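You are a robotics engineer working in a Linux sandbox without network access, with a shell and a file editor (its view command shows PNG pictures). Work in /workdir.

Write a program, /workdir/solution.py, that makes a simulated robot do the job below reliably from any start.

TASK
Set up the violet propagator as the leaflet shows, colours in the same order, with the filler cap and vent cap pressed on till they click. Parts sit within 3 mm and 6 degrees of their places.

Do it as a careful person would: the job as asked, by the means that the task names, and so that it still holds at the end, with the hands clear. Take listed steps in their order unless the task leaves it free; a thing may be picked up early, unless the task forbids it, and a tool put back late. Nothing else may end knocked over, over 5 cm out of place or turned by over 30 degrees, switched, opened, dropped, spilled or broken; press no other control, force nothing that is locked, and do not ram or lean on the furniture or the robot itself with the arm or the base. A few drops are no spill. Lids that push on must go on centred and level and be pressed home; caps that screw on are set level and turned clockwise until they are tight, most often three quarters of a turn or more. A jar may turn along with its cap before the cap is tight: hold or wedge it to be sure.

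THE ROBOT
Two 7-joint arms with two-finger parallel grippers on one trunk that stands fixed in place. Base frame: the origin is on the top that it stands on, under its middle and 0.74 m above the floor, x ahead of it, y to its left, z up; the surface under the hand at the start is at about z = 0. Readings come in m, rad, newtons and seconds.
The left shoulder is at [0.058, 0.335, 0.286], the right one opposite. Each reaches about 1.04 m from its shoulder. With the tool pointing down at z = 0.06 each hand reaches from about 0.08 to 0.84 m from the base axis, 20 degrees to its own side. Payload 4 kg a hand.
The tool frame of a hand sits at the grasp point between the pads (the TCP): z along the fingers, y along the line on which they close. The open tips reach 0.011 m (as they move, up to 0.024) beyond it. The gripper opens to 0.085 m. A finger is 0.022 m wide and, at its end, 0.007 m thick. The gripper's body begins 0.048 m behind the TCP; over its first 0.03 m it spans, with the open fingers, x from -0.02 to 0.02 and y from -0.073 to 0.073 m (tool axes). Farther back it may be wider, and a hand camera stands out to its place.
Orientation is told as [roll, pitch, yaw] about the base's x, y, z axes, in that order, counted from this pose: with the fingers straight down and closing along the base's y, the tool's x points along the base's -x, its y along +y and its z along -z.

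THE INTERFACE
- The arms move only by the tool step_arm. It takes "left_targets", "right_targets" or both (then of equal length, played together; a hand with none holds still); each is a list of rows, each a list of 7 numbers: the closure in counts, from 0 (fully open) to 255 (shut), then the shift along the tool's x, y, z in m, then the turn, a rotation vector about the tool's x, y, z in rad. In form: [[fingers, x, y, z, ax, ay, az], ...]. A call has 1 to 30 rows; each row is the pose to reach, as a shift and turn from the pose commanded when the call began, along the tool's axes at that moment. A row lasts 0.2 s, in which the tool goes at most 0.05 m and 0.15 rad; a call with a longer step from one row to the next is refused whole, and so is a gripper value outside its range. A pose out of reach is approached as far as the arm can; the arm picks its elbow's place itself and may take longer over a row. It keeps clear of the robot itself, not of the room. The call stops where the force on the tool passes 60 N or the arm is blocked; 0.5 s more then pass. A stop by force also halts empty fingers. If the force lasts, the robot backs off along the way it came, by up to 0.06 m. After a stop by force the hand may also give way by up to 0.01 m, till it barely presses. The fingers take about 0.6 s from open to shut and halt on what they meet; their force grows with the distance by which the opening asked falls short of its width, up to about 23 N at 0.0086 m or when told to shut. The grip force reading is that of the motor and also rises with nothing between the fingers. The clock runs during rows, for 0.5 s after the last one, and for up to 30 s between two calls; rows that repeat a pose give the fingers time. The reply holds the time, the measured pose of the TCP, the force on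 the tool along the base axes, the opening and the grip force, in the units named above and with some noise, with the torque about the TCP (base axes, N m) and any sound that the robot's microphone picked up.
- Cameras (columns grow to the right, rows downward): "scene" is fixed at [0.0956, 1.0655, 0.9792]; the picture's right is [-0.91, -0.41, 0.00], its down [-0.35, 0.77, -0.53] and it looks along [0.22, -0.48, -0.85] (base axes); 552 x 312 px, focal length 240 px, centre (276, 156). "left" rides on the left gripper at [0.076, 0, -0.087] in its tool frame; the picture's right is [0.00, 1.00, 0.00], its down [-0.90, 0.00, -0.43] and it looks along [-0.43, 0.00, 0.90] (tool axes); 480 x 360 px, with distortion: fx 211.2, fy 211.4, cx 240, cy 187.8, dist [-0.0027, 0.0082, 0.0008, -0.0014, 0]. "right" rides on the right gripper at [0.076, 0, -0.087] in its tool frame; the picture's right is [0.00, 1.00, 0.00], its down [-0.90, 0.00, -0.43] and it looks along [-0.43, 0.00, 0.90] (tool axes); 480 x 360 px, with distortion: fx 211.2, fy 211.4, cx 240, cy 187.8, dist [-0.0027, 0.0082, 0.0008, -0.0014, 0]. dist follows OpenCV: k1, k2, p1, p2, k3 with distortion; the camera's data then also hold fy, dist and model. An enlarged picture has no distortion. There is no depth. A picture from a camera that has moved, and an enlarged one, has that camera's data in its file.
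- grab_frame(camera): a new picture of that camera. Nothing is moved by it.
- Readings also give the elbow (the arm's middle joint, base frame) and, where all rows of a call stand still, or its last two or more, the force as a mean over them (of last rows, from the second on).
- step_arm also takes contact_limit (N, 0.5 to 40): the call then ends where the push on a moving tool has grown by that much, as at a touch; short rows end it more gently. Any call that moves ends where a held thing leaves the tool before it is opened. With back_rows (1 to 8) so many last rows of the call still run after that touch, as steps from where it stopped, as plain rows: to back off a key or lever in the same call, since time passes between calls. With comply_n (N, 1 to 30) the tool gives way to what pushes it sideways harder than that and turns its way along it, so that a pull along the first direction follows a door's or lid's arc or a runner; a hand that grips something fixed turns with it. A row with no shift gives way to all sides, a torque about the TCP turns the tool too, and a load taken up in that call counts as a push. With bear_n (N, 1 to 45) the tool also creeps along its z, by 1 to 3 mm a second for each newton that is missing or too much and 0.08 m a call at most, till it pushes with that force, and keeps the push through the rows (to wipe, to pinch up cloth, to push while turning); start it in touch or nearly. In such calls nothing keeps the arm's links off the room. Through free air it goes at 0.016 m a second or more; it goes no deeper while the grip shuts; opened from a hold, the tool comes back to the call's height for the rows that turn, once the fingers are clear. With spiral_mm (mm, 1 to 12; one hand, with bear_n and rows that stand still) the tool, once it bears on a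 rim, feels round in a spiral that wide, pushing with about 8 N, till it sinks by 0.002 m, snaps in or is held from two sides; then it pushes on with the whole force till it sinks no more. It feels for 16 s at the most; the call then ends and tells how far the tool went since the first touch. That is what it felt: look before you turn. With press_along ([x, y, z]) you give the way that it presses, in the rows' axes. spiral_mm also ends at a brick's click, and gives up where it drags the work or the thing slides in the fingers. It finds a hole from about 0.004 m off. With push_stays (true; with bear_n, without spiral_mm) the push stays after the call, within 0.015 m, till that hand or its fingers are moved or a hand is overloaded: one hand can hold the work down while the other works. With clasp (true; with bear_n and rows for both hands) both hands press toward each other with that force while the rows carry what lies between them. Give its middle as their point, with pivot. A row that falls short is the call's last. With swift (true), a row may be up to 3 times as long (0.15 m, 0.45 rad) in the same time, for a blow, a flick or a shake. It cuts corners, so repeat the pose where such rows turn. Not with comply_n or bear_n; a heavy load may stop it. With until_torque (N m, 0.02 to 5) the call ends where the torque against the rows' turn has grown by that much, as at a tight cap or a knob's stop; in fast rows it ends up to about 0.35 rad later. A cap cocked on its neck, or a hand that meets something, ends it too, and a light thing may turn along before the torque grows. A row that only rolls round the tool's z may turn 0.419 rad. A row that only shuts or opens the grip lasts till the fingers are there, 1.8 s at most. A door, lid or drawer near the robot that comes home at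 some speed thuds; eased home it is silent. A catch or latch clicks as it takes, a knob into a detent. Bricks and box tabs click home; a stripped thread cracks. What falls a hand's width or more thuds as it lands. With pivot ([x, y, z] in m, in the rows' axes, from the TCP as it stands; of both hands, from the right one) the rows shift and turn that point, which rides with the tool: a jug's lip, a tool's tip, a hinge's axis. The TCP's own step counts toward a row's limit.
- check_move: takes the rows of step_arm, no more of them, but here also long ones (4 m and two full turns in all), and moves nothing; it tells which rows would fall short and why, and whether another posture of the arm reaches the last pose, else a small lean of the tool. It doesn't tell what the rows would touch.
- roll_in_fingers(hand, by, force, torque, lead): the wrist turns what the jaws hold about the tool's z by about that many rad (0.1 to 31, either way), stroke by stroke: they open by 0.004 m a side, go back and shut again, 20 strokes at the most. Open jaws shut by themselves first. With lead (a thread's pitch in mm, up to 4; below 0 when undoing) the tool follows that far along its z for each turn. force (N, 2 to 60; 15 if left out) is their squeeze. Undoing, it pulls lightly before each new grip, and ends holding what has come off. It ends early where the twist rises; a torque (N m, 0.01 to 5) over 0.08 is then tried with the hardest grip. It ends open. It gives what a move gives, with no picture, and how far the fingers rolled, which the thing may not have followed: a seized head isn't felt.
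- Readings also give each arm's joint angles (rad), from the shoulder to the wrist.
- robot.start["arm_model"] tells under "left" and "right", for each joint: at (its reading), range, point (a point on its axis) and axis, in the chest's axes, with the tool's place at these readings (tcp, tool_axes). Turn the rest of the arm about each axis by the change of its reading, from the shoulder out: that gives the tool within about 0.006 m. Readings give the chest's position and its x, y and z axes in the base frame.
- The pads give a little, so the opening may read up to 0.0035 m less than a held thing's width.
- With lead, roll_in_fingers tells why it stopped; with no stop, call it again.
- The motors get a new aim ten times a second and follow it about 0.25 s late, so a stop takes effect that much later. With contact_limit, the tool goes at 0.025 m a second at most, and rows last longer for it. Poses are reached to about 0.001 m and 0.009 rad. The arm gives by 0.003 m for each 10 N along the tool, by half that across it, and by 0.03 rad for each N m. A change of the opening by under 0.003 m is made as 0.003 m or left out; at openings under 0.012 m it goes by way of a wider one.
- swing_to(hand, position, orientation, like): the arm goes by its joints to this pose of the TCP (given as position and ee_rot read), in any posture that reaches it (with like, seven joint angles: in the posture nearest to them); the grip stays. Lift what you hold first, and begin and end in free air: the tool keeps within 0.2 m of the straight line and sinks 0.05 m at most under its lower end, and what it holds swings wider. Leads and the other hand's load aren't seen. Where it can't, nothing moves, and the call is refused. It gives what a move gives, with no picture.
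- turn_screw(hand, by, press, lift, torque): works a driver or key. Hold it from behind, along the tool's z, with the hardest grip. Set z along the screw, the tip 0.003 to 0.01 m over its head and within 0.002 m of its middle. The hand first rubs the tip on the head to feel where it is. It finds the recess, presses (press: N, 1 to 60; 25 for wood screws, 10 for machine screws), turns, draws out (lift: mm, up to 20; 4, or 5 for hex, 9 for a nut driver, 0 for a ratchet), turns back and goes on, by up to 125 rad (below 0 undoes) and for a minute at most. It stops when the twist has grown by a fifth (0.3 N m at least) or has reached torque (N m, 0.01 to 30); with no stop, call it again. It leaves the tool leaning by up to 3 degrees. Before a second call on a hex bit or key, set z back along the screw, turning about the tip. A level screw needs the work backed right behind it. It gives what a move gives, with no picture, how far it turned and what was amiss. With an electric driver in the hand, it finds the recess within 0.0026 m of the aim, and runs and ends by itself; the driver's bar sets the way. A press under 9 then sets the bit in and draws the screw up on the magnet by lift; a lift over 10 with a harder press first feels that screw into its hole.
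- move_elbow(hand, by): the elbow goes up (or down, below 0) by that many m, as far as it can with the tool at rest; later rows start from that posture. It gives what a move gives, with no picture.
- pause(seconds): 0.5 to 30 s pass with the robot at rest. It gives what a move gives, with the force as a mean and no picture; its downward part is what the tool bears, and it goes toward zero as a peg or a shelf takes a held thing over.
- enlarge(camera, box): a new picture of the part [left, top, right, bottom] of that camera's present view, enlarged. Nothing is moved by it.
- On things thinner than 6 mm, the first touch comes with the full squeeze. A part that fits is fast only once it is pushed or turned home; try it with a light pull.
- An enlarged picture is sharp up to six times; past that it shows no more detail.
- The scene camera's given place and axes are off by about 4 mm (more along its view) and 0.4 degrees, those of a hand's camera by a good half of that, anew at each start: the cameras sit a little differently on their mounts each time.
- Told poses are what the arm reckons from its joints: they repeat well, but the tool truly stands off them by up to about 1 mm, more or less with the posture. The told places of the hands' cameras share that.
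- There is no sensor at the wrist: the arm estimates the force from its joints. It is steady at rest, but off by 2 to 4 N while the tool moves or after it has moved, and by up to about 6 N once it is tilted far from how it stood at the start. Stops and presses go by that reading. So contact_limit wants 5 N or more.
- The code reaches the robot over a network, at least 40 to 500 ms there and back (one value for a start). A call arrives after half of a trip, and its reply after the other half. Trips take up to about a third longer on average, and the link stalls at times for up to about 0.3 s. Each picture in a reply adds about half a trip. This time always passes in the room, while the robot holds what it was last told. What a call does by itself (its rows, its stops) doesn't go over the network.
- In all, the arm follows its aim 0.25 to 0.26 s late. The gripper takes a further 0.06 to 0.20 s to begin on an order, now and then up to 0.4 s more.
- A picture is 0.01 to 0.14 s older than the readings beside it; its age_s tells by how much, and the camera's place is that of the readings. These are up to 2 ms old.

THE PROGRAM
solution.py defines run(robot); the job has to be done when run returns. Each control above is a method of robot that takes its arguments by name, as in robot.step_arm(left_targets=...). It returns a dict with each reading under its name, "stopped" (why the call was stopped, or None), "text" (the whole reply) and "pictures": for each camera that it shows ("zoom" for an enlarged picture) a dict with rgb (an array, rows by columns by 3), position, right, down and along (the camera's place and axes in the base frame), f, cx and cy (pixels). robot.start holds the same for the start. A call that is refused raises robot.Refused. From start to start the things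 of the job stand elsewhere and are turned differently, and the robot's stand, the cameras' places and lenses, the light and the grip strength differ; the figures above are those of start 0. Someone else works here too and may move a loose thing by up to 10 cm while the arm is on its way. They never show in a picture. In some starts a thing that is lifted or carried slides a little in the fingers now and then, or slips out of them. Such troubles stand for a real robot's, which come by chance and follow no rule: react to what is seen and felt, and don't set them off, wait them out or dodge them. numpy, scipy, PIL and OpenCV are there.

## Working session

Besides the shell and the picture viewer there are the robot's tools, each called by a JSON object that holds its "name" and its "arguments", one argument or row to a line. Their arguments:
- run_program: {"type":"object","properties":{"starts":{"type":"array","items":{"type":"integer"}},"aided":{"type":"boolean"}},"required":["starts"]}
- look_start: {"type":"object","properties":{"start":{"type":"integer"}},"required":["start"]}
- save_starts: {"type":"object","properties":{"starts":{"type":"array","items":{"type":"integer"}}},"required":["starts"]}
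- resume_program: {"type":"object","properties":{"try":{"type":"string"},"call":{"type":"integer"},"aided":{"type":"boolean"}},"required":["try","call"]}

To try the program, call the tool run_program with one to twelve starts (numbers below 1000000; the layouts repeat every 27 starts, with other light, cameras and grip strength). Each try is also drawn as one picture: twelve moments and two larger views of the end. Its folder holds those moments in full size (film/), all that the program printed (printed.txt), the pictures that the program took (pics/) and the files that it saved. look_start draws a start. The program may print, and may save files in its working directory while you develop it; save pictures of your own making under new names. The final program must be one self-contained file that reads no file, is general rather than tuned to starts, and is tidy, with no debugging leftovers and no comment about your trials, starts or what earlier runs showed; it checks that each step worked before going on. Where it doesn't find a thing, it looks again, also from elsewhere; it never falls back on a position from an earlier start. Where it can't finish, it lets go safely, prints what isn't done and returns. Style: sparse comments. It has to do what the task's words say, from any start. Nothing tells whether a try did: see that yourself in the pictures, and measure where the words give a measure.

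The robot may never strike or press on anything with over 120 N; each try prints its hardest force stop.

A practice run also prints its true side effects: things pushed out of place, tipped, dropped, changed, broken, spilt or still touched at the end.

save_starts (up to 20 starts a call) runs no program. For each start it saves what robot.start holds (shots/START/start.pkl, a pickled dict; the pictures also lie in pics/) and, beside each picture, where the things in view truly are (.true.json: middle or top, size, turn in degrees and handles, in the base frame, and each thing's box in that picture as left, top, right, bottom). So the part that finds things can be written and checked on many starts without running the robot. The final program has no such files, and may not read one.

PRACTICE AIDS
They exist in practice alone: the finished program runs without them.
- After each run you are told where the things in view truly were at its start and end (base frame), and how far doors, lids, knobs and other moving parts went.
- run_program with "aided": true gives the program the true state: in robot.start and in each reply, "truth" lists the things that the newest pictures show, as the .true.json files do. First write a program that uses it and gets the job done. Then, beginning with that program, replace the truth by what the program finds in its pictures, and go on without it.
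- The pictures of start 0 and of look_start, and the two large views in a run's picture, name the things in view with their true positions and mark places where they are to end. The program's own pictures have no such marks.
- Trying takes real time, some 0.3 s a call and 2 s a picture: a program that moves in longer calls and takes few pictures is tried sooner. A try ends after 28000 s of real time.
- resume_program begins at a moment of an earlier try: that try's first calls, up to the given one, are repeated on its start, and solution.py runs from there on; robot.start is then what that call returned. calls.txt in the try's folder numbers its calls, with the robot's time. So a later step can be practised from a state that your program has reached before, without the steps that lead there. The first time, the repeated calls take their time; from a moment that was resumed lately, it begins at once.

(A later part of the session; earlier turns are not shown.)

```bash
cd /workdir; cat src/a_base.py src/b_arm.py
```

```text
"""Sets up the violet propagator: holder, pots, labels, filler cap, dome, vent cap.

The hand cameras find the parts by colour and then fit their measured shapes to the
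edges in the picture. Every part is measured again in the fingers, over its place and
after it is let go. Lengths are metres unless they are scaled by MM.
"""
import itertools
from contextlib import suppress
from dataclasses import dataclass
from functools import cache, cached_property

import cv2
import numpy as np
from scipy.linalg import block_diag
from scipy.ndimage import grey_dilation
from scipy.optimize import linear_sum_assignment
from scipy.sparse.csgraph import dijkstra
from scipy.spatial import ConvexHull
from scipy.spatial.distance import cdist
from scipy.spatial.transform import Rotation

MM = 1e-3
UP = np.array([0.0, 0.0, 1.0])
CUBE = np.array(list(itertools.product((-1, 1), repeat=3)))
TOOL_DOWN = np.diag([-1.0, 1.0, -1.0])
inv = np.linalg.inv
norm = np.linalg.norm


class Trouble(Exception):
    """A step did not work and has to be taken up again."""


class Lost(Trouble):
    def __init__(self, thing):
        super().__init__(f"the {thing.name} is not where it was")
        thing.lost = True


# ---------------------------------------------------------------- geometry

def wrap(angle):
    return (angle + np.pi) % (2 * np.pi) - np.pi


def turn(vector):
    return cv2.Rodrigues(np.array(vector, float))[0]


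def turn_of(matrix):
    return Rotation.from_matrix(matrix[:3, :3]).as_rotvec()


def frame(position=(0, 0, 0), rotation=np.eye(3)):
    pose = np.eye(4)
    pose[:3, :3], pose[:3, 3] = rotation, position
    return pose


def twist(step):
    return frame(step[:3], turn(step[3:]))


def flat(x, y, z=0.0, yaw=0.0):
    return frame((x, y, z), turn(UP * yaw))


def tool(position, yaw, pitch=0.0):
    """A tool pose; a positive pitch points the fingers toward the camera's side."""
    return frame(position, turn(UP * yaw) @ turn((0, pitch, 0)) @ TOOL_DOWN)


def shifted(pose, by):
    return frame(by) @ pose


def apply(pose, points):
    return np.asarray(points) @ pose[:3, :3].T + pose[:3, 3]


def yaw_of(pose):
    return np.arctan2(-pose[0, 1], pose[1, 1])


def level(pose):
    return flat(*pose[:2, 3], 0, yaw_of(pose))


def slid(stance, pose):
    """The stance, shifted and turned on the table to lie as near to pose as it can."""
    return level(pose @ inv(stance)) @ stance


def tilt_of(pose):
    return np.arccos(np.clip(pose[2, 2], -1, 1))


def gap(a, b):
    return norm(a[:3, 3] - b[:3, 3])


# ---------------------------------------------------------------- shapes

def rect(x, y, half_x, half_y, z):
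    return np.array([[x + i * half_x, y + j * half_y, z]
                     for i, j in ((-1, -1), (1, -1), (1, 1), (-1, 1))]) * MM


def ring(x, y, radius, z):
    angle = np.arange(32) * np.pi / 16
    return np.c_[x + radius * np.cos(angle), y + radius * np.sin(angle), np.full(32, z)] * MM


class Solid:
    """A convex body between two outlines."""

    def __init__(self, low, high):
        n = len(low)
        i = np.arange(n)
        j = (i + 1) % n
        self.corners = v = np.vstack([low, high])
        normals = np.vstack([np.cross(v[j] - v[i], v[i + n] - v[i]),
                             np.cross(v[1] - v[0], v[n // 2] - v[0]),
                             np.cross(v[n + 1] - v[n], v[n + n // 2] - v[n])])
        on_face = np.vstack([low, low[:1], high[:1]])
        normals /= norm(normals, axis=1)[:, None]
        self.normals = normals * np.sign(np.sum(normals * (on_face - v.mean(0)), 1))[:, None]
        self.offsets = np.sum(self.normals * on_face, 1)
        self.outward = np.sign(v - v.mean(0))
        # Per edge: its two corners and its two faces.
        self.edges = np.vstack([np.c_[i, j, i, np.full(n, n)],
                                np.c_[i + n, j + n, i, np.full(n, n + 1)],
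                                np.c_[j, j + n, i, j]])

    def surface(self, step):
        low, high = self.corners.min(0), self.corners.max(0)
        axes = [np.linspace(a, b, int((b - a) / step) + 2) for a, b in zip(low, high)]
        grid = np.stack(np.meshgrid(*axes), -1).reshape(-1, 3)
        depths = grid @ self.normals.T - self.offsets
        depth = depths.max(1)
        return (grid - self.normals[depths.argmax(1)] * depth[:, None])[(depth < 1e-6) & (depth > -0.9 * step)]

    def entry(self, eye, points, grow=0.0):
        """At which part of the way from eye to each point the body is met; 1 where it is not."""
        rate = (points - eye) @ self.normals.T
        cross = (self.offsets + grow - self.normals @ eye) / np.where(rate == 0, 1e-12, rate)
        near = np.where(rate < 0, cross, 0).max(1)
        return np.where(near < np.where(rate >= 0, cross, 1).min(1), near, 1)


def box(x, y, half_x, half_y, low, high):
    return Solid(rect(x, y, half_x, half_y, low), rect(x, y, half_x, half_y, high))


def walls(half_x, half_y, thick, high):
    return [wall for side in (-1, 1) for wall in (box(0, side * (half_y - thick / 2), half_x, thick / 2, 0, high),
                                                  box(side * (half_x - thick / 2), 0, thick / 2, half_y, 0, high))]


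def cone(x, y, low_radius, low, high_radius, high):
    return Solid(ring(x, y, low_radius, low), ring(x, y, high_radius, high))


class Shape:
    """Solids, with lines drawn on their upper faces and round wells sunk into them."""

    def __init__(self, solids, lines=(), wells=(), bulk=None, glass=(), cover=None):
        self.solids, self.glass, self.wells = list(solids), list(glass), np.array(wells) * MM
        self.bulk = list(bulk or self.solids + self.glass)
        self.cover = list(cover or self.solids)
        rows = [np.hstack([s.corners[s.edges[:, 0]], s.corners[s.edges[:, 1]],
                           s.normals[s.edges[:, 2]], s.normals[s.edges[:, 3]]])
                for s in self.solids + self.glass]
        for line in list(lines) + [ring(x, y, radius, z) for x, y, radius, *ends in wells for z in ends]:
            up = np.tile(UP, (len(line), 1))
            rows.append(np.hstack([line, np.roll(line, -1, 0), up, -up]))
        self.start, self.end, self.face_a, self.face_b = np.hsplit(np.vstack(rows), 4)
        corners = np.vstack([s.corners for s in self.solids + self.glass])
        self.corners = corners[ConvexHull(corners).vertices]
        self.low, self.high = corners.min(0), corners.max(0)
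        self.middle, self.length = (self.low + self.high) / 2, max(self.high - self.low)
        self.skin = np.vstack([s.surface(self.length / 30) for s in self.bulk])

    def laid(self, about):
        """Its pose on the table when it is turned over by a rotation vector."""
        rotation = turn(about)
        return frame(-np.r_[(rotation @ self.middle)[:2], (self.corners @ rotation[2]).min()], rotation)

    def cast(self, eye, points, grow=0.0):
        """For rays from eye to the points: how far each gets, whether its point shows in a well,
        and whether it goes to a well's floor."""
        part = np.min([solid.entry(eye, points, grow) for solid in self.solids], 0)
        inside, ends = np.zeros((2, len(points)), bool)
        for *centre, radius, floor, top in self.wells:
            if eye[2] > top:
                slope = (points - eye)[:, :2] / np.minimum(points[:, 2:] - eye[2], -1e-9)
                deep, shallow = (norm(eye[:2] + slope * (z - eye[2]) - centre, axis=1) < radius for z in (floor, top))
                inside, ends = inside | shallow & (points[:, 2] > floor - 0.1 * MM), ends | shallow & deep
        return part, inside, ends

    def coloured(self, eye, points):
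        """Whether the line of sight through each point meets the shape's own colour, and where."""
        points = eye + 3 * (points - eye)
        part, _, ends = self.cast(eye, points)
        return (part < 1) & ~ends, eye + (points - eye) * part[:, None]

    def edge_points(self, eye, step):
        """Points on the edges that show from eye, with the edges' directions."""
        sight = eye - self.start
        front_a, front_b = np.sum(self.face_a * sight, 1) > 0, np.sum(self.face_b * sight, 1) > 0
        crease = np.sum(self.face_a * self.face_b, 1) < 0.9
        shown = np.flatnonzero((front_a != front_b) | (front_a & front_b & crease))
        span = (self.end - self.start)[shown]
        count = np.maximum(1, np.round(norm(span, axis=1) / step)).astype(int)
        part = np.concatenate([(np.arange(n) + 0.5) / n for n in count])
        span = np.repeat(span, count, 0)
        points = np.repeat(self.start[shown], count, 0) + span * part[:, None]
        reached, inside, _ = self.cast(eye, points, -0.1 * MM)
        shown = (reached == 1) | inside
        return points[shown], (span / norm(span, axis=1)[:, None])[shown]


# The kit, in mm. The trough's white plate and the holder's slots are on their -y sides.
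ORDER = ("pink", "blue", "yellow", "purple")
PLACES_X, STAND_X = (-118, -48, 48, 118), (-60, -20, 20, 60)
HOLE_Y, SLOT_Y, FILLER_Y = 14, -36.1, -34

WALLS = walls(168, 60, 2.8, 48)
TROUGH = Shape([box(0, 0, 168, 60, 0, 48)], [rect(0, 0, 165.5, 57.4, 48)], bulk=WALLS, cover=WALLS)
HOLDER = Shape([box(0, 0, 159, 50.9, 36.5, 40), box(0, 14, 3.8, 17.6, 40, 67.8),
                cone(0, FILLER_Y, 8, 40, 8, 46.7), cone(0, FILLER_Y, 8, 46.7, 6.9, 48.3)]
               + [box(x, SLOT_Y, 9.5, 4.6, 40, 52.1) for x in PLACES_X],
               [ring(0, FILLER_Y, 4.4, 48.3)] + [rect(x, SLOT_Y, 6.6, 1.6, 52.1) for x in PLACES_X],
               [(x, HOLE_Y, 23.8, 36.5, 40) for x in PLACES_X],
               bulk=[box(0, 0, 159, 51, 0, 40), box(0, 14, 4, 18, 40, 68)]
               + [box(x, SLOT_Y, 9.5, 4.6, 40, 52) for x in PLACES_X])
PLANTED = [cone(0, 0, 18.1, 0, 23, 33.6), cone(0, 0, 26, 33.6, 26, 49), cone(0, 0, 22, 49, 22, 74)]
POT = Shape(PLANTED[:2], wells=[(0, 0, 24.35, 45, 49)], bulk=PLANTED, cover=PLANTED)
LABEL = Shape([Solid(rect(0, 0, 4, 1, 0), rect(0, 0, 6, 1, 2.5)),
               box(0, 0, 6, 1, 2.5, 24), box(0, 0, 13, 1, 24, 44)])
ROW = Shape([box(x, 0, 13, 1.5, 24, 44) for x in STAND_X])
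STAND = Shape([box(0, 0, 80, 20, 0, 8)] + [box(x, 0, 11, 5.5, 8, 22) for x in STAND_X],
              [rect(x, 0, 7, 1.8, 22) for x in STAND_X])
FILLER = Shape([cone(0, 0, 11.8, 0, 11.8, 14.6), cone(0, 0, 11.8, 14.6, 10.5, 16)], [ring(0, 0, 8.4, 0)])
VENT = Shape([cone(0, 0, 19, 0, 19, 12), cone(0, 0, 19, 12, 18, 13)], [ring(0, 0, 14.9, 0)])
NECK = Shape([cone(0, 0, 17, 75.3, 17, 87.3), cone(0, 0, 14.5, 87.3, 14.5, 93.8),
              cone(0, 0, 14.5, 93.8, 13, 95.3)], wells=[(0, 0, 10.9, 75.3, 95.3)])
DOME = Shape(NECK.solids, [rect(0, 0, 161.5, 53.5, z) for z in (0, 10.5)], NECK.wells / MM,
             glass=[box(0, 0, 164, 56, 0, 10.5),
                    Solid(rect(0, 0, 161.5, 53.5, 10.5), rect(0, 0, 159.8, 52.1, 73.5))],
             cover=NECK.solids + walls(164, 56, 2.5, 10.5))
LEAN = np.tan(0.468)


def sheet(half):
    """A leaflet with its prop, from the middle of its foot."""
    return Solid(rect(0, 96.5, half / MM, 96.5, 0), rect(0, 163, half / MM, 30, 265))


# ---------------------------------------------------------------- the hand

MOUNT = frame((0.076, 0, -0.0874), np.array([[0, -0.9024, -0.431], [1, 0, 0], [0, -0.431, 0.9024]]))
OPEN = 85.2 * MM
MAST = [cone(0, 0, 56, 0, 56, 120), cone(-5, 0, 32, 120, 32, 1200)]


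def tip_reach(width):
    """How far the finger tips stand beyond the TCP."""
    return min(24, np.sqrt(57.1 ** 2 - (width / MM / 2 - 4.9) ** 2) - 32) * MM


@cache
def hand_solids(width):
    """The gripper, open by width in mm, in the tool frame; the first nine show in its own camera."""
    half, tip = width / 2, tip_reach(width * MM) / MM
    finger = [(11, half, half + 6.5, tip - 37, tip), (13.5, half + 6, half + 12, tip - 37, tip - 7),
              (18, half, half + 14, tip - 60, tip - 36), (15, half, half + 30, tip - 62, tip - 41)]
    solids = [box(0, side * (inner + outer) / 2, x, (outer - inner) / 2, back, front)
              for x, inner, outer, back, front in finger for side in (-1, 1)]
    return solids + [box(0, 0, 20, 60 + 0.3 * half, -95, -48), box(0, 0, 15, half / 2 + 48, -60, max(-47, tip - 60)),
                     box(0, 0, 38, 42, -170, -95), box(-43, 0, 14, 20, -116, -76),
                     box(81, 0, 21, 17, -118, -79), box(57, 0, 27, 47, -168, -138)]


@cache
def hand_points(width):
    return np.vstack([solid.surface((3 if k < 4 else 7) * MM) for k, solid in enumerate(hand_solids(width))])


# ---------------------------------------------------------------- the arms

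class Kinematics:
    UPPER, FORE, HAND = 0.4208, 0.3143, 0.3095

    def __init__(self, model, chest):
        self.rest, self.range = np.array(model["at"]), np.array(model["range"])
        self.points, self.axes = np.array(model["point"]) + chest, np.array(model["axis"])
        self.axes /= norm(self.axes, axis=1)[:, None]
        rotation = Rotation.from_matrix(np.array(model["tool_axes"]).T).as_matrix()
        self.tcp = frame(np.array(model["tcp"]) + chest, rotation)
        self.side = -np.sign(self.axes[0, 2])
        self.shoulder = np.r_[self.points[0, :2], self.points[1, 2]]

    def forward(self, joints):
        """The tool's pose, with a point on and the axis of each joint."""
        rotation, shift, points, axes = np.eye(3), np.zeros(3), [], []
        for point, axis, angle in zip(self.points, self.axes, joints - self.rest):
            points.append(rotation @ point + shift)
            axes.append(rotation @ axis)
            step = turn(axes[-1] * angle)
            rotation, shift = step @ rotation, step @ (shift - points[-1]) + points[-1]
        return frame(shift, rotation) @ self.tcp, np.array(points), np.array(axes)

    def posture(self, pose, margin=0.05):
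        """Joint angles that reach pose with the elbow up, or None."""
        finger = pose[:3, 2]
        wrist = pose[:3, 3] - finger * self.HAND - self.shoulder
        far = norm(wrist)
        if not 0.24 < far < self.UPPER + self.FORE - 0.008:
            return None
        joints = np.zeros(7)
        joints[0] = -self.side * np.arctan2(wrist[1], wrist[0])
        joints[1] = np.arccos(wrist[2] / far) - np.arccos(
            (far ** 2 + self.UPPER ** 2 - self.FORE ** 2) / (2 * far * self.UPPER))
        joints[3] = np.arccos((far ** 2 - self.UPPER ** 2 - self.FORE ** 2) / (2 * self.UPPER * self.FORE))
        axes = self.forward(joints)[2]
        fore = axes[4] * self.side
        roll = np.arctan2(finger @ axes[5], finger @ np.cross(axes[5], fore))
        bend = np.arccos(np.clip(finger @ fore, -1, 1))
        if abs(roll) > np.pi / 2:
            roll, bend = wrap(roll + np.pi), -bend
        joints[4:6] = roll * self.side, bend
        now, _, axes = self.forward(joints)
        joints[6] = np.arctan2(np.cross(now[:3, 0], pose[:3, 0]) @ axes[6], now[:3, 0] @ pose[:3, 0])
        free = [0, 1, 3, 4, 5, 6]
        for _ in range(12):
            now, points, axes = self.forward(joints)
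            error = np.r_[pose[:3, 3] - now[:3, 3], 0.3 * turn_of(pose @ inv(now))]
            if norm(error) < 1 * MM:
                joints = wrap(joints)
                inside = (joints > self.range[:, 0] + margin) & (joints < self.range[:, 1] - margin)
                return joints if inside.all() else None
            slope = np.vstack([np.cross(axes, now[:3, 3] - points).T, 0.3 * axes.T])[:, free]
            joints[free] += np.linalg.solve(slope.T @ slope + 1e-4 * np.eye(6), slope.T @ error)
        return None

    def spine(self, joints):
        """Points along the links, from the foot to the hand."""
        pose, points, _ = self.forward(joints)
        knots = [self.shoulder * (1, 1, 0), self.shoulder, points[3], points[5],
                 pose[:3, 3] - 0.15 * pose[:3, 2]]
        return np.vstack([np.linspace(a, b, 10) for a, b in zip(knots, knots[1:])])

    def bearing(self, position):
        return np.arctan2(position[1] - self.shoulder[1], position[0] - self.shoulder[0])

    def around(self, bearing, radius, z):
        return np.r_[self.shoulder[:2] + radius * np.array([np.cos(bearing), np.sin(bearing)]), z]


class Arm:
    def __init__(self, robot, name):
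        self.robot, self.name = robot, name
        self.kin = Kinematics(robot.start["arm_model"][name], np.array(robot.start["chest position"]))
        self.camera, self.closure, self.clicked = Camera(), 0, False
        self.held = self.grip = None
        self.note(robot.start)

    def note(self, reply):
        rotation = Rotation.from_euler("xyz", reply[f"{self.name}_ee_rot"]).as_matrix()
        self.pose = frame(reply[f"{self.name}_position"], rotation @ TOOL_DOWN)
        self.joints = np.array(reply[f"{self.name}_joint angles"])
        self.width = reply[f"{self.name}_gripper_width"]
        self.force = np.array(reply[f"{self.name}_wrist_force"])
        self.stopped, self.text = reply["stopped"], reply["text"]
        self.clicked |= "snap" in self.text or "click" in self.text

    def call(self, control, **arguments):
        """Makes a move; a stop is trouble unless it is the touch that was asked for."""
        self.note(getattr(self.robot, control)(**arguments))
        if self.dropped:
            raise Lost(self.let_go())
        if self.stopped and "contact_limit" not in arguments:
            raise Trouble(f"the {self.name} arm {self.stopped}")

    @property
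    def dropped(self):
        return bool(self.held) and (not self.held.hold.fits(self.width) or "left the tool" in (self.stopped or ""))

    def let_go(self):
        thing, self.held = self.held, None
        thing.pose, thing.held = self.pose @ self.grip, False
        return thing

    def step(self, delta, pace=0.02, rest=0, **options):
        """Moves straight by delta, given in the tool's axes, at most pace a row."""
        way = np.r_[delta[:3, 3], turn_of(delta)]
        count = int(np.clip(np.ceil(max(norm(way[:3]) / pace, norm(way[3:]) / 0.07)), 1, 30 - rest))
        rows = [[self.closure, *map(float, way * min(k / count, 1))] for k in range(1, count + rest + 1)]
        self.call("step_arm", **{f"{self.name}_targets": rows}, **options)

    def go(self, pose, pace=0.02, **options):
        self.step(inv(self.pose) @ pose, pace, **options)

    def rise(self, by, pace=0.02, **options):
        self.go(shifted(self.pose, UP * by), pace, **options)

    def swing(self, joints):
        pose = self.kin.forward(joints)[0]
        angles = Rotation.from_matrix(pose[:3, :3] @ TOOL_DOWN).as_euler("xyz")
        try:
            self.call("swing_to", hand=self.name, position=pose[:3, 3].tolist(), orientation=angles.tolist(),
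                      like=joints.tolist())
        except self.robot.Refused:
            for between in np.linspace(self.joints, joints, 5)[1:]:
                self.go(self.kin.forward(between)[0])

    def open_to(self, width):
        closure = round(np.interp(width / MM, (0, 4.4, 18.4, 52.4, 85.1), (255, 240, 200, 100, 0)))
        if closure != self.closure:
            self.closure = closure
            self.step(np.eye(4), rest=1)

    def look(self, points=None, past_load=False):
        """A picture from the hand's camera, enlarged about the points if there are any."""
        region = [0, 0, 480, 360]
        if points is not None:
            local = apply(inv(self.pose @ MOUNT @ self.camera.fix), points)
            pixels = np.clip(local[:, :2] / np.maximum(local[:, 2:], 0.02) * 211 + (240, 188), 0, (480, 360))
            half = np.clip(np.max((np.ptp(pixels, axis=0) / 2 + 12) / (4, 3)), 10, 60) * np.array([4, 3])
            middle = np.clip((pixels.min(0) + pixels.max(0)) / 2, half, (480, 360) - half)
            region = [int(round(x)) for x in (*(middle - half), *(middle + half))]
        view = View(self.robot.enlarge(camera=self.name, box=region)["pictures"]["zoom"], self.camera, self.width)
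        if past_load and self.held:
            self.held.pose = view.tool @ self.grip
            view.open = view.open & ~view.paint(self.held.shape.cover, self.held.pose, 2 * MM)
        return view

    def look_over(self, spots):
        """The whole view, and an enlarged one about each group of points."""
        return [self.look()] + [self.look(points) for points in spots]

    def learn_table(self, views):
        """Notes the colour that the table ahead of the arm has in its camera."""
        spots = np.mgrid[0.1:0.4:0.01, -0.3:0.3:0.01, 0:1].reshape(3, -1).T + self.kin.shoulder * (0, 1, 0)
        tints = np.vstack([view.at(view.tint, spots[view.shows(spots)]) for view in views])
        warmth = tints[:, 0] - tints[:, 2]
        self.camera.table = np.median(tints[warmth >= min(0.15, np.median(warmth))], 0)

    def body(self, joints, width=85):
        """A few points that stand for the arm and its hand."""
        pose = self.kin.forward(joints)[0]
        return np.vstack([self.kin.spine(joints), apply(pose, [(0, 0, -0.02), (0, 0, -0.08), (0.06, 0, -0.11)])])
```

```bash
cd /workdir; cat src/c_sight.py
```

```text
# ---------------------------------------------------------------- pictures

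# Colours as log(red / green) and log(blue / green), counted from those of the table.
PALETTE = (("wood", 0, 0), ("wood", 0.1, -0.2), ("grey", -0.13, 0.22), ("grey", -0.18, 0.36),
           ("green", -0.45, -0.03), ("green", -0.5, -0.45), ("green", -0.65, 0.15),
           ("blue", -0.38, 0.6), ("blue", -0.55, 0.9), ("purple", 0.2, 0.66), ("purple", 0.38, 1.0),
           ("pink", 0.27, 0.32), ("pink", 0.5, 0.45), ("red", 0.58, 0.03), ("red", 1.0, 0.15),
           ("yellow", 0.05, -0.7))


def camera_pose(picture):
    axes = np.column_stack([picture["right"], picture["down"], picture["along"]])
    return frame(picture["position"], Rotation.from_matrix(axes).as_matrix())


class Camera:
    """What has been learnt about a hand's camera: its seat and the table's colour in it."""

    def __init__(self):
        self.fix, self.table = np.eye(4), None


class View:
    def __init__(self, picture, camera, width):
        rgb = np.asarray(picture["rgb"], np.float32)
        self.camera, self.size = camera, np.array(rgb.shape[1::-1])
        self.f, self.centre = picture["f"], np.array([picture["cx"], picture["cy"]]) - 0.5
        self.told = camera_pose(picture)
        self.tool = self.told @ inv(MOUNT)
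        self.hand = hand_solids(round(width / MM))[:9]
        self.tint = np.log(cv2.GaussianBlur(rgb, (0, 0), 0.5 + self.f / 1200) + 3)
        self.tone = cv2.GaussianBlur(np.sqrt(rgb + 4), (0, 0), 1.0)

    @property
    def pose(self):
        return self.told @ self.camera.fix

    @property
    def eye(self):
        return self.pose[:3, 3]

    @cached_property
    def open(self):
        return ~self.paint(self.hand, self.tool, 3 * MM)

    @cached_property
    def colours(self):
        tint = self.tint - self.camera.table
        red, blue = tint[..., 0] - tint[..., 1], tint[..., 2] - tint[..., 1]
        nearest = np.argmin([(red - r) ** 2 + (blue - b) ** 2 for _, r, b in PALETTE], 0)
        names = np.array([entry[0] for entry in PALETTE])
        masks = {name: (names == name)[nearest] for name in names}
        masks["label"] = np.any([masks[name] for name in ORDER], 0)
        masks["soil"] = masks["green"] | masks["grey"]
        return masks

    def project(self, points):
        pose = self.pose
        local = (points - pose[:3, 3]) @ pose[:3, :3]
        return local[..., :2] / np.maximum(local[..., 2:], 5 * MM) * self.f + self.centre

    def ground(self, pixels, z):
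        rays = np.c_[(pixels - self.centre) / self.f, np.ones(len(pixels))] @ self.pose[:3, :3].T
        return self.eye + rays * (z - self.eye[2]) / np.minimum(rays[:, 2:], -0.05)

    def at(self, image, points):
        column, row = np.round(self.project(points)).astype(int).T
        return image[row, column]

    def frames(self, points, border=4):
        pixels = self.project(points)
        return ((pixels > border) & (pixels < self.size - 1 - border)).all(-1)

    def shows(self, points, things=()):
        """Which points lie in the picture with neither the hand nor things before them."""
        shown = self.frames(points)
        for solids, pose, grow in [(self.hand, self.tool, 1.5 * MM)] + list(things):
            back = inv(pose)
            eye = apply(back, self.eye)
            for solid in solids:
                shown[shown] = solid.entry(eye, apply(back, points[shown]), grow) == 1
        return shown

    def paint(self, solids, pose, grow=0.0):
        mask = np.zeros(self.size[::-1], np.uint8)
        for solid in solids:
            self.fill(mask, apply(pose, solid.corners + grow * solid.outward), 1)
        return mask > 0

    def fill(self, mask, corners, value):
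        pixels = np.round(np.clip(self.project(corners), -2e4, 2e4) * 8).astype(np.int32)
        cv2.fillConvexPoly(mask, cv2.convexHull(pixels), value, shift=3)

    def scan(self, image, pixels, across, steps):
        """The picture along short lines through the pixels."""
        line = pixels[:, None] + across[:, None] * steps[:, None]
        along = (across[:, ::-1] * (-1, 1))[:, None]
        return sum(cv2.remap(image, (line + along * side).astype(np.float32), None, cv2.INTER_LINEAR,
                             borderMode=cv2.BORDER_REPLICATE) for side in (-2.5, 0, 2.5)) / 3


# ---------------------------------------------------------------- fitting shapes

class Edges:
    """The edges in a picture that lie near points on a shape's own edges."""

    def __init__(self, fit, view, reach):
        eye, self.middle = apply(inv(fit.pose), view.eye), apply(fit.pose, fit.pivot)
        points, along = fit.shape.edge_points(eye, max(4 * norm(self.middle - view.eye) / view.f, 0.8 * MM))
        points, along = apply(fit.pose, points), along @ fit.pose[:3, :3].T
        shown = view.shows(points, fit.blockers)
        self.fit, self.view, self.points, self.count = fit, view, points[shown], shown.sum()
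        if self.count < 6:
            return
        local = apply(inv(view.pose), self.points)
        plane = np.cross(local, along[shown] @ view.pose[:3, :3])
        plane /= norm(plane[:, :2], axis=1)[:, None] + 1e-12
        self.normal, self.pixel = plane @ view.pose[:3, :3].T, local[:, 2] / view.f
        self.blur = np.maximum(0.5 * self.pixel, 0.15 * MM)
        self.by_shape = np.c_[self.normal, np.cross(self.points - self.middle, self.normal)]
        self.by_camera = -np.c_[plane, np.cross(local, plane)]
        self.span = max(2, int(np.ceil(reach / np.median(self.pixel))))
        self.steps, self.line = np.arange(-self.span, self.span + 1), (view.project(self.points), plane[:, :2])
        tone = view.scan(view.tone, *self.line, np.arange(-self.span - 2, self.span + 3))
        slope = norm(tone[:, 2:] - tone[:, :-2], axis=2)
        before, here, after = slope[:, :-2], slope[:, 1:-1], slope[:, 2:]
        self.peaks = here * ((here >= before) & (here > after))
        self.fine = np.clip(0.5 * (before - after) / np.minimum(before - 2 * here + after, -1e-6), -0.5, 0.5)

    def nearest(self):
        """For each point, the way to the likeliest edge and how clear that is."""
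        liking = np.sqrt(self.peaks) * np.exp(-0.5 * (self.steps / (0.6 * self.span)) ** 2)
        best = np.arange(self.count), liking.argmax(1)
        return (self.steps[best[1]] + self.fine[best]) * self.pixel, np.clip(2 * self.peaks[best] - 0.5, 0, 1)

    def merits(self, moves, slack):
        """How clear an edge each point lies on after each of the moves."""
        width = max(slack / np.median(self.pixel), 0.8)
        near = -0.5 * (np.arange(-int(3 * width), int(3 * width) + 1) / width) ** 2
        merit = grey_dilation(0.7 * np.log(np.clip(self.peaks - 0.2, 1e-9, 2)), structure=near[None],
                              mode="constant", cval=-20)
        steps = np.round(moves @ self.by_shape.T / self.pixel).astype(int) + self.span + 1
        merits = np.pad(np.exp(merit), ((0, 0), (1, 1)))[np.arange(self.count), np.clip(steps, 0, 2 * self.span + 2)]
        if self.fit.colour and self.fit.shape not in (TROUGH, STAND) and self.inward.any():
            change = self.colour_change(moves, width)
            merits[:, self.inward != 0] = merits[:, self.inward != 0] * (1 + 0.8 * change) + 1.5 * change
        return merits

    @cached_property
    def inward(self):
        """For each point, the side on which the shape's colour lies; 0 where both sides are alike."""
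        back = inv(self.fit.pose)
        first, second = (self.fit.shape.coloured(apply(back, self.view.eye), apply(back, self.points + way * self.normal))[0]
                         for way in (-0.5 * MM, 0.5 * MM))
        return second.astype(int) - first

    def colour_change(self, moves, width):
        """How much more of the shape's colour lies inside its outline than outside."""
        view, outline = self.view, self.inward != 0
        own = cv2.GaussianBlur(view.colours[self.fit.colour].astype(np.float32), (0, 0), 0.7 * width)
        points, (_, across) = self.points[outline], self.line
        pixels = view.project(points + moves[:, None, :3] + np.cross(moves[:, None, 3:], points - self.middle))
        inward = (across * self.inward[:, None])[outline] * max(np.clip(view.f / 200, 2, 4), width)
        inside, outside = (cv2.remap(own, (pixels + side).astype(np.float32), None, cv2.INTER_LINEAR)
                           for side in (inward, -inward))
        return inside - outside


class Fit:
    """A shape's pose, moved till its edges lie on those in the pictures.

    give tells how far its pivot may stray from rest, along and about the axes of a level frame.
    """

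    def __init__(self, shape, colour, pose, give, blockers, rest, axes=None, pivot=None):
        self.shape, self.colour, self.pose, self.blockers, self.rest = shape, colour, pose, blockers, rest
        self.pivot = shape.middle if pivot is None else pivot
        axes = np.kron(np.eye(2), level(rest if axes is None else axes)[:3, :3])
        self.firmness = axes / np.array(give, float) ** 2 @ axes.T
        self.support, self.share, self.score = 0.0, 1.0, 0.0

    def strayed(self):
        return np.r_[apply(self.pose, self.pivot) - apply(self.rest, self.pivot), turn_of(self.pose @ inv(self.rest))]

    def move(self, step):
        pivot = frame(apply(self.pose, self.pivot))
        self.pose = pivot @ twist(step) @ inv(pivot) @ self.pose

    def edges(self, views, reach):
        return [edges for edges in (Edges(self, view, reach) for view in views) if edges.count >= 6]

    def weights(self, slopes):
        """Edges that run in a rare direction count for more."""
        weights = np.sum(slopes @ inv(slopes.T @ slopes / MM ** 2 + self.firmness) * slopes, 1) ** 0.7
        return weights / weights.sum()

    def explore(self, views, reach):
        """Tries many moves of up to reach at once, and makes the best."""
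        found, dice = self.edges(views, 1.5 * reach), np.random.default_rng(0)
        if not found:
            return
        firmness = self.firmness + np.diag(np.repeat([1.6 / reach, 0.8 * self.shape.length / reach], 3) ** 2)
        root = np.linalg.cholesky(inv(firmness))
        weights = self.weights(np.vstack([edges.by_shape for edges in found]))
        best = -np.linalg.solve(firmness, self.firmness @ self.strayed())[None]
        for spread in (1, 0.4, 0.2, 0.1, 0.05):
            moves = np.vstack([best, best[np.arange(1500) % len(best)] + spread * dice.normal(size=(1500, 6)) @ root.T])
            off = moves + self.strayed()
            merit = np.hstack([edges.merits(moves, 0.25 * MM + 0.12 * spread * reach) for edges in found]) @ weights
            order = np.argsort(0.01 * np.sum(off @ self.firmness * off, 1) - merit)
            best = moves[order[:int(60 * spread) + 5]]
        self.move(best[0])

    def refine(self, views, reaches, camera=None):
        """Draws the edges onto the nearest ones; with camera, its seat on the hand is fitted too."""
        seat = np.repeat([3 * MM, 0.006], 3) if camera else np.full(6, 1e-9)
        firmness = block_diag(self.firmness, np.diag(1 / seat ** 2))
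        for reach in reaches:
            rows = [(*edges.nearest(), edges.blur, np.full(edges.count, min(1, 60 / edges.count)),
                     np.c_[edges.by_shape, edges.by_camera]) for edges in self.edges(views, reach)]
            if not rows:
                return
            misfit, weight, blur, share, slope = map(np.concatenate, zip(*rows))
            off = np.r_[self.strayed(), np.r_[camera.fix[:3, 3], turn_of(camera.fix)] if camera else np.zeros(6)]
            step, scale = np.zeros(12), np.maximum(reach / 2.5, 1.5 * blur)
            for _ in range(8):
                trust = weight * share / (1 + ((misfit - slope @ step) / scale) ** 2) ** 2 / blur ** 2
                step = np.linalg.solve(slope.T @ (slope * trust[:, None]) + firmness,
                                       slope.T @ (trust * misfit) - firmness @ off)
            met = (np.abs(misfit - slope @ step) < 2.5 * blur) & (weight > 0.2)
            self.support = met @ self.weights(slope[:, :6]) * min(len(met) / 20, 1)
            self.move(step[:6])
            if camera:
                camera.fix = camera.fix @ twist(step[6:])

    def settle(self, views, reach):
        self.explore(views, reach)
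        if reach > 3 * MM:
            self.explore(views, 2 * MM)
        self.refine(views, (0.9 * MM, 0.6 * MM, 0.6 * MM))


def overlap(shape, colour, pose, views, ignored):
    """How well the shape's outline covers its colour, and no more than that, from 0 to 1."""
    areas, own, soil = np.zeros((3, 4))
    for view, skip in zip(views, ignored):
        if not view.frames(apply(pose, shape.corners)).any():
            continue
        # Zones: 1 round the shape, 2 on it, 3 in its wells.
        zones = np.zeros(view.size[::-1], np.uint8)
        view.fill(zones, apply(pose, shape.corners + 9 * MM * np.sign(shape.corners - shape.middle)), 1)
        left, upper, wide, high = cv2.boundingRect(zones)
        for solid in shape.solids:
            view.fill(zones, apply(pose, solid.corners), 2)
        for x, y, radius, _, top in shape.wells / MM:
            if apply(inv(pose), view.eye)[2] > top * MM:
                view.fill(zones, apply(pose, ring(x, y, radius, top)), 3)
        window = np.s_[upper:upper + high, left:left + wide]
        zones = zones[window] * ~skip[window]
        areas += np.bincount(zones.ravel(), minlength=4)
        own += np.bincount(zones[view.colours[colour][window]], minlength=4)
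        soil += np.bincount(zones[view.colours["soil"][window]], minlength=4)
    planted = 0.1 + 0.9 * min(1, 1.5 * (soil[3] + 10) / (areas[3] + 10)) if shape is POT else 1
    return own[2] / (areas[2] + own[1] + own[3] + 10) * (1 - 0.8 * (own[1] / (areas[1] + 1)) ** 2) * planted


def climb(score, pose, stride, swing, ways):
    """Shifts pose along the ways, and turns it on the table, while its score grows."""
    best = score(pose)
    while stride > 1.2 * MM:
        tries = [shifted(pose, stride * way) for way in np.vstack([ways, -ways])]
        if swing:
            tries += [frame(pose[:3, 3], turn(UP * way * stride * swing) @ pose[:3, :3]) for way in (1, -1)]
        scores = [score(other) for other in tries]
        if max(scores) > best:
            best, pose = max(scores), tries[np.argmax(scores)]
        else:
            stride /= 2
    return best, pose


def blobs(view, mask, z):
    """Patches of a mask as they lie at height z: middle, direction and length."""
    mask = (mask & view.open).astype(np.uint8)
    count, labels = cv2.connectedComponents(cv2.dilate(mask, np.ones((3, 3), np.uint8)))
    labels *= mask
    for k in np.flatnonzero(np.bincount(labels.ravel(), minlength=count)[1:] >= 5) + 1:
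        points = view.ground(np.argwhere(labels == k)[:, ::-1], z)[:, :2]
        middle, sides, angle = cv2.minAreaRect(points.astype(np.float32))
        yield np.array(middle), np.radians(angle + 90 * (sides[1] > sides[0])), max(sides)
```

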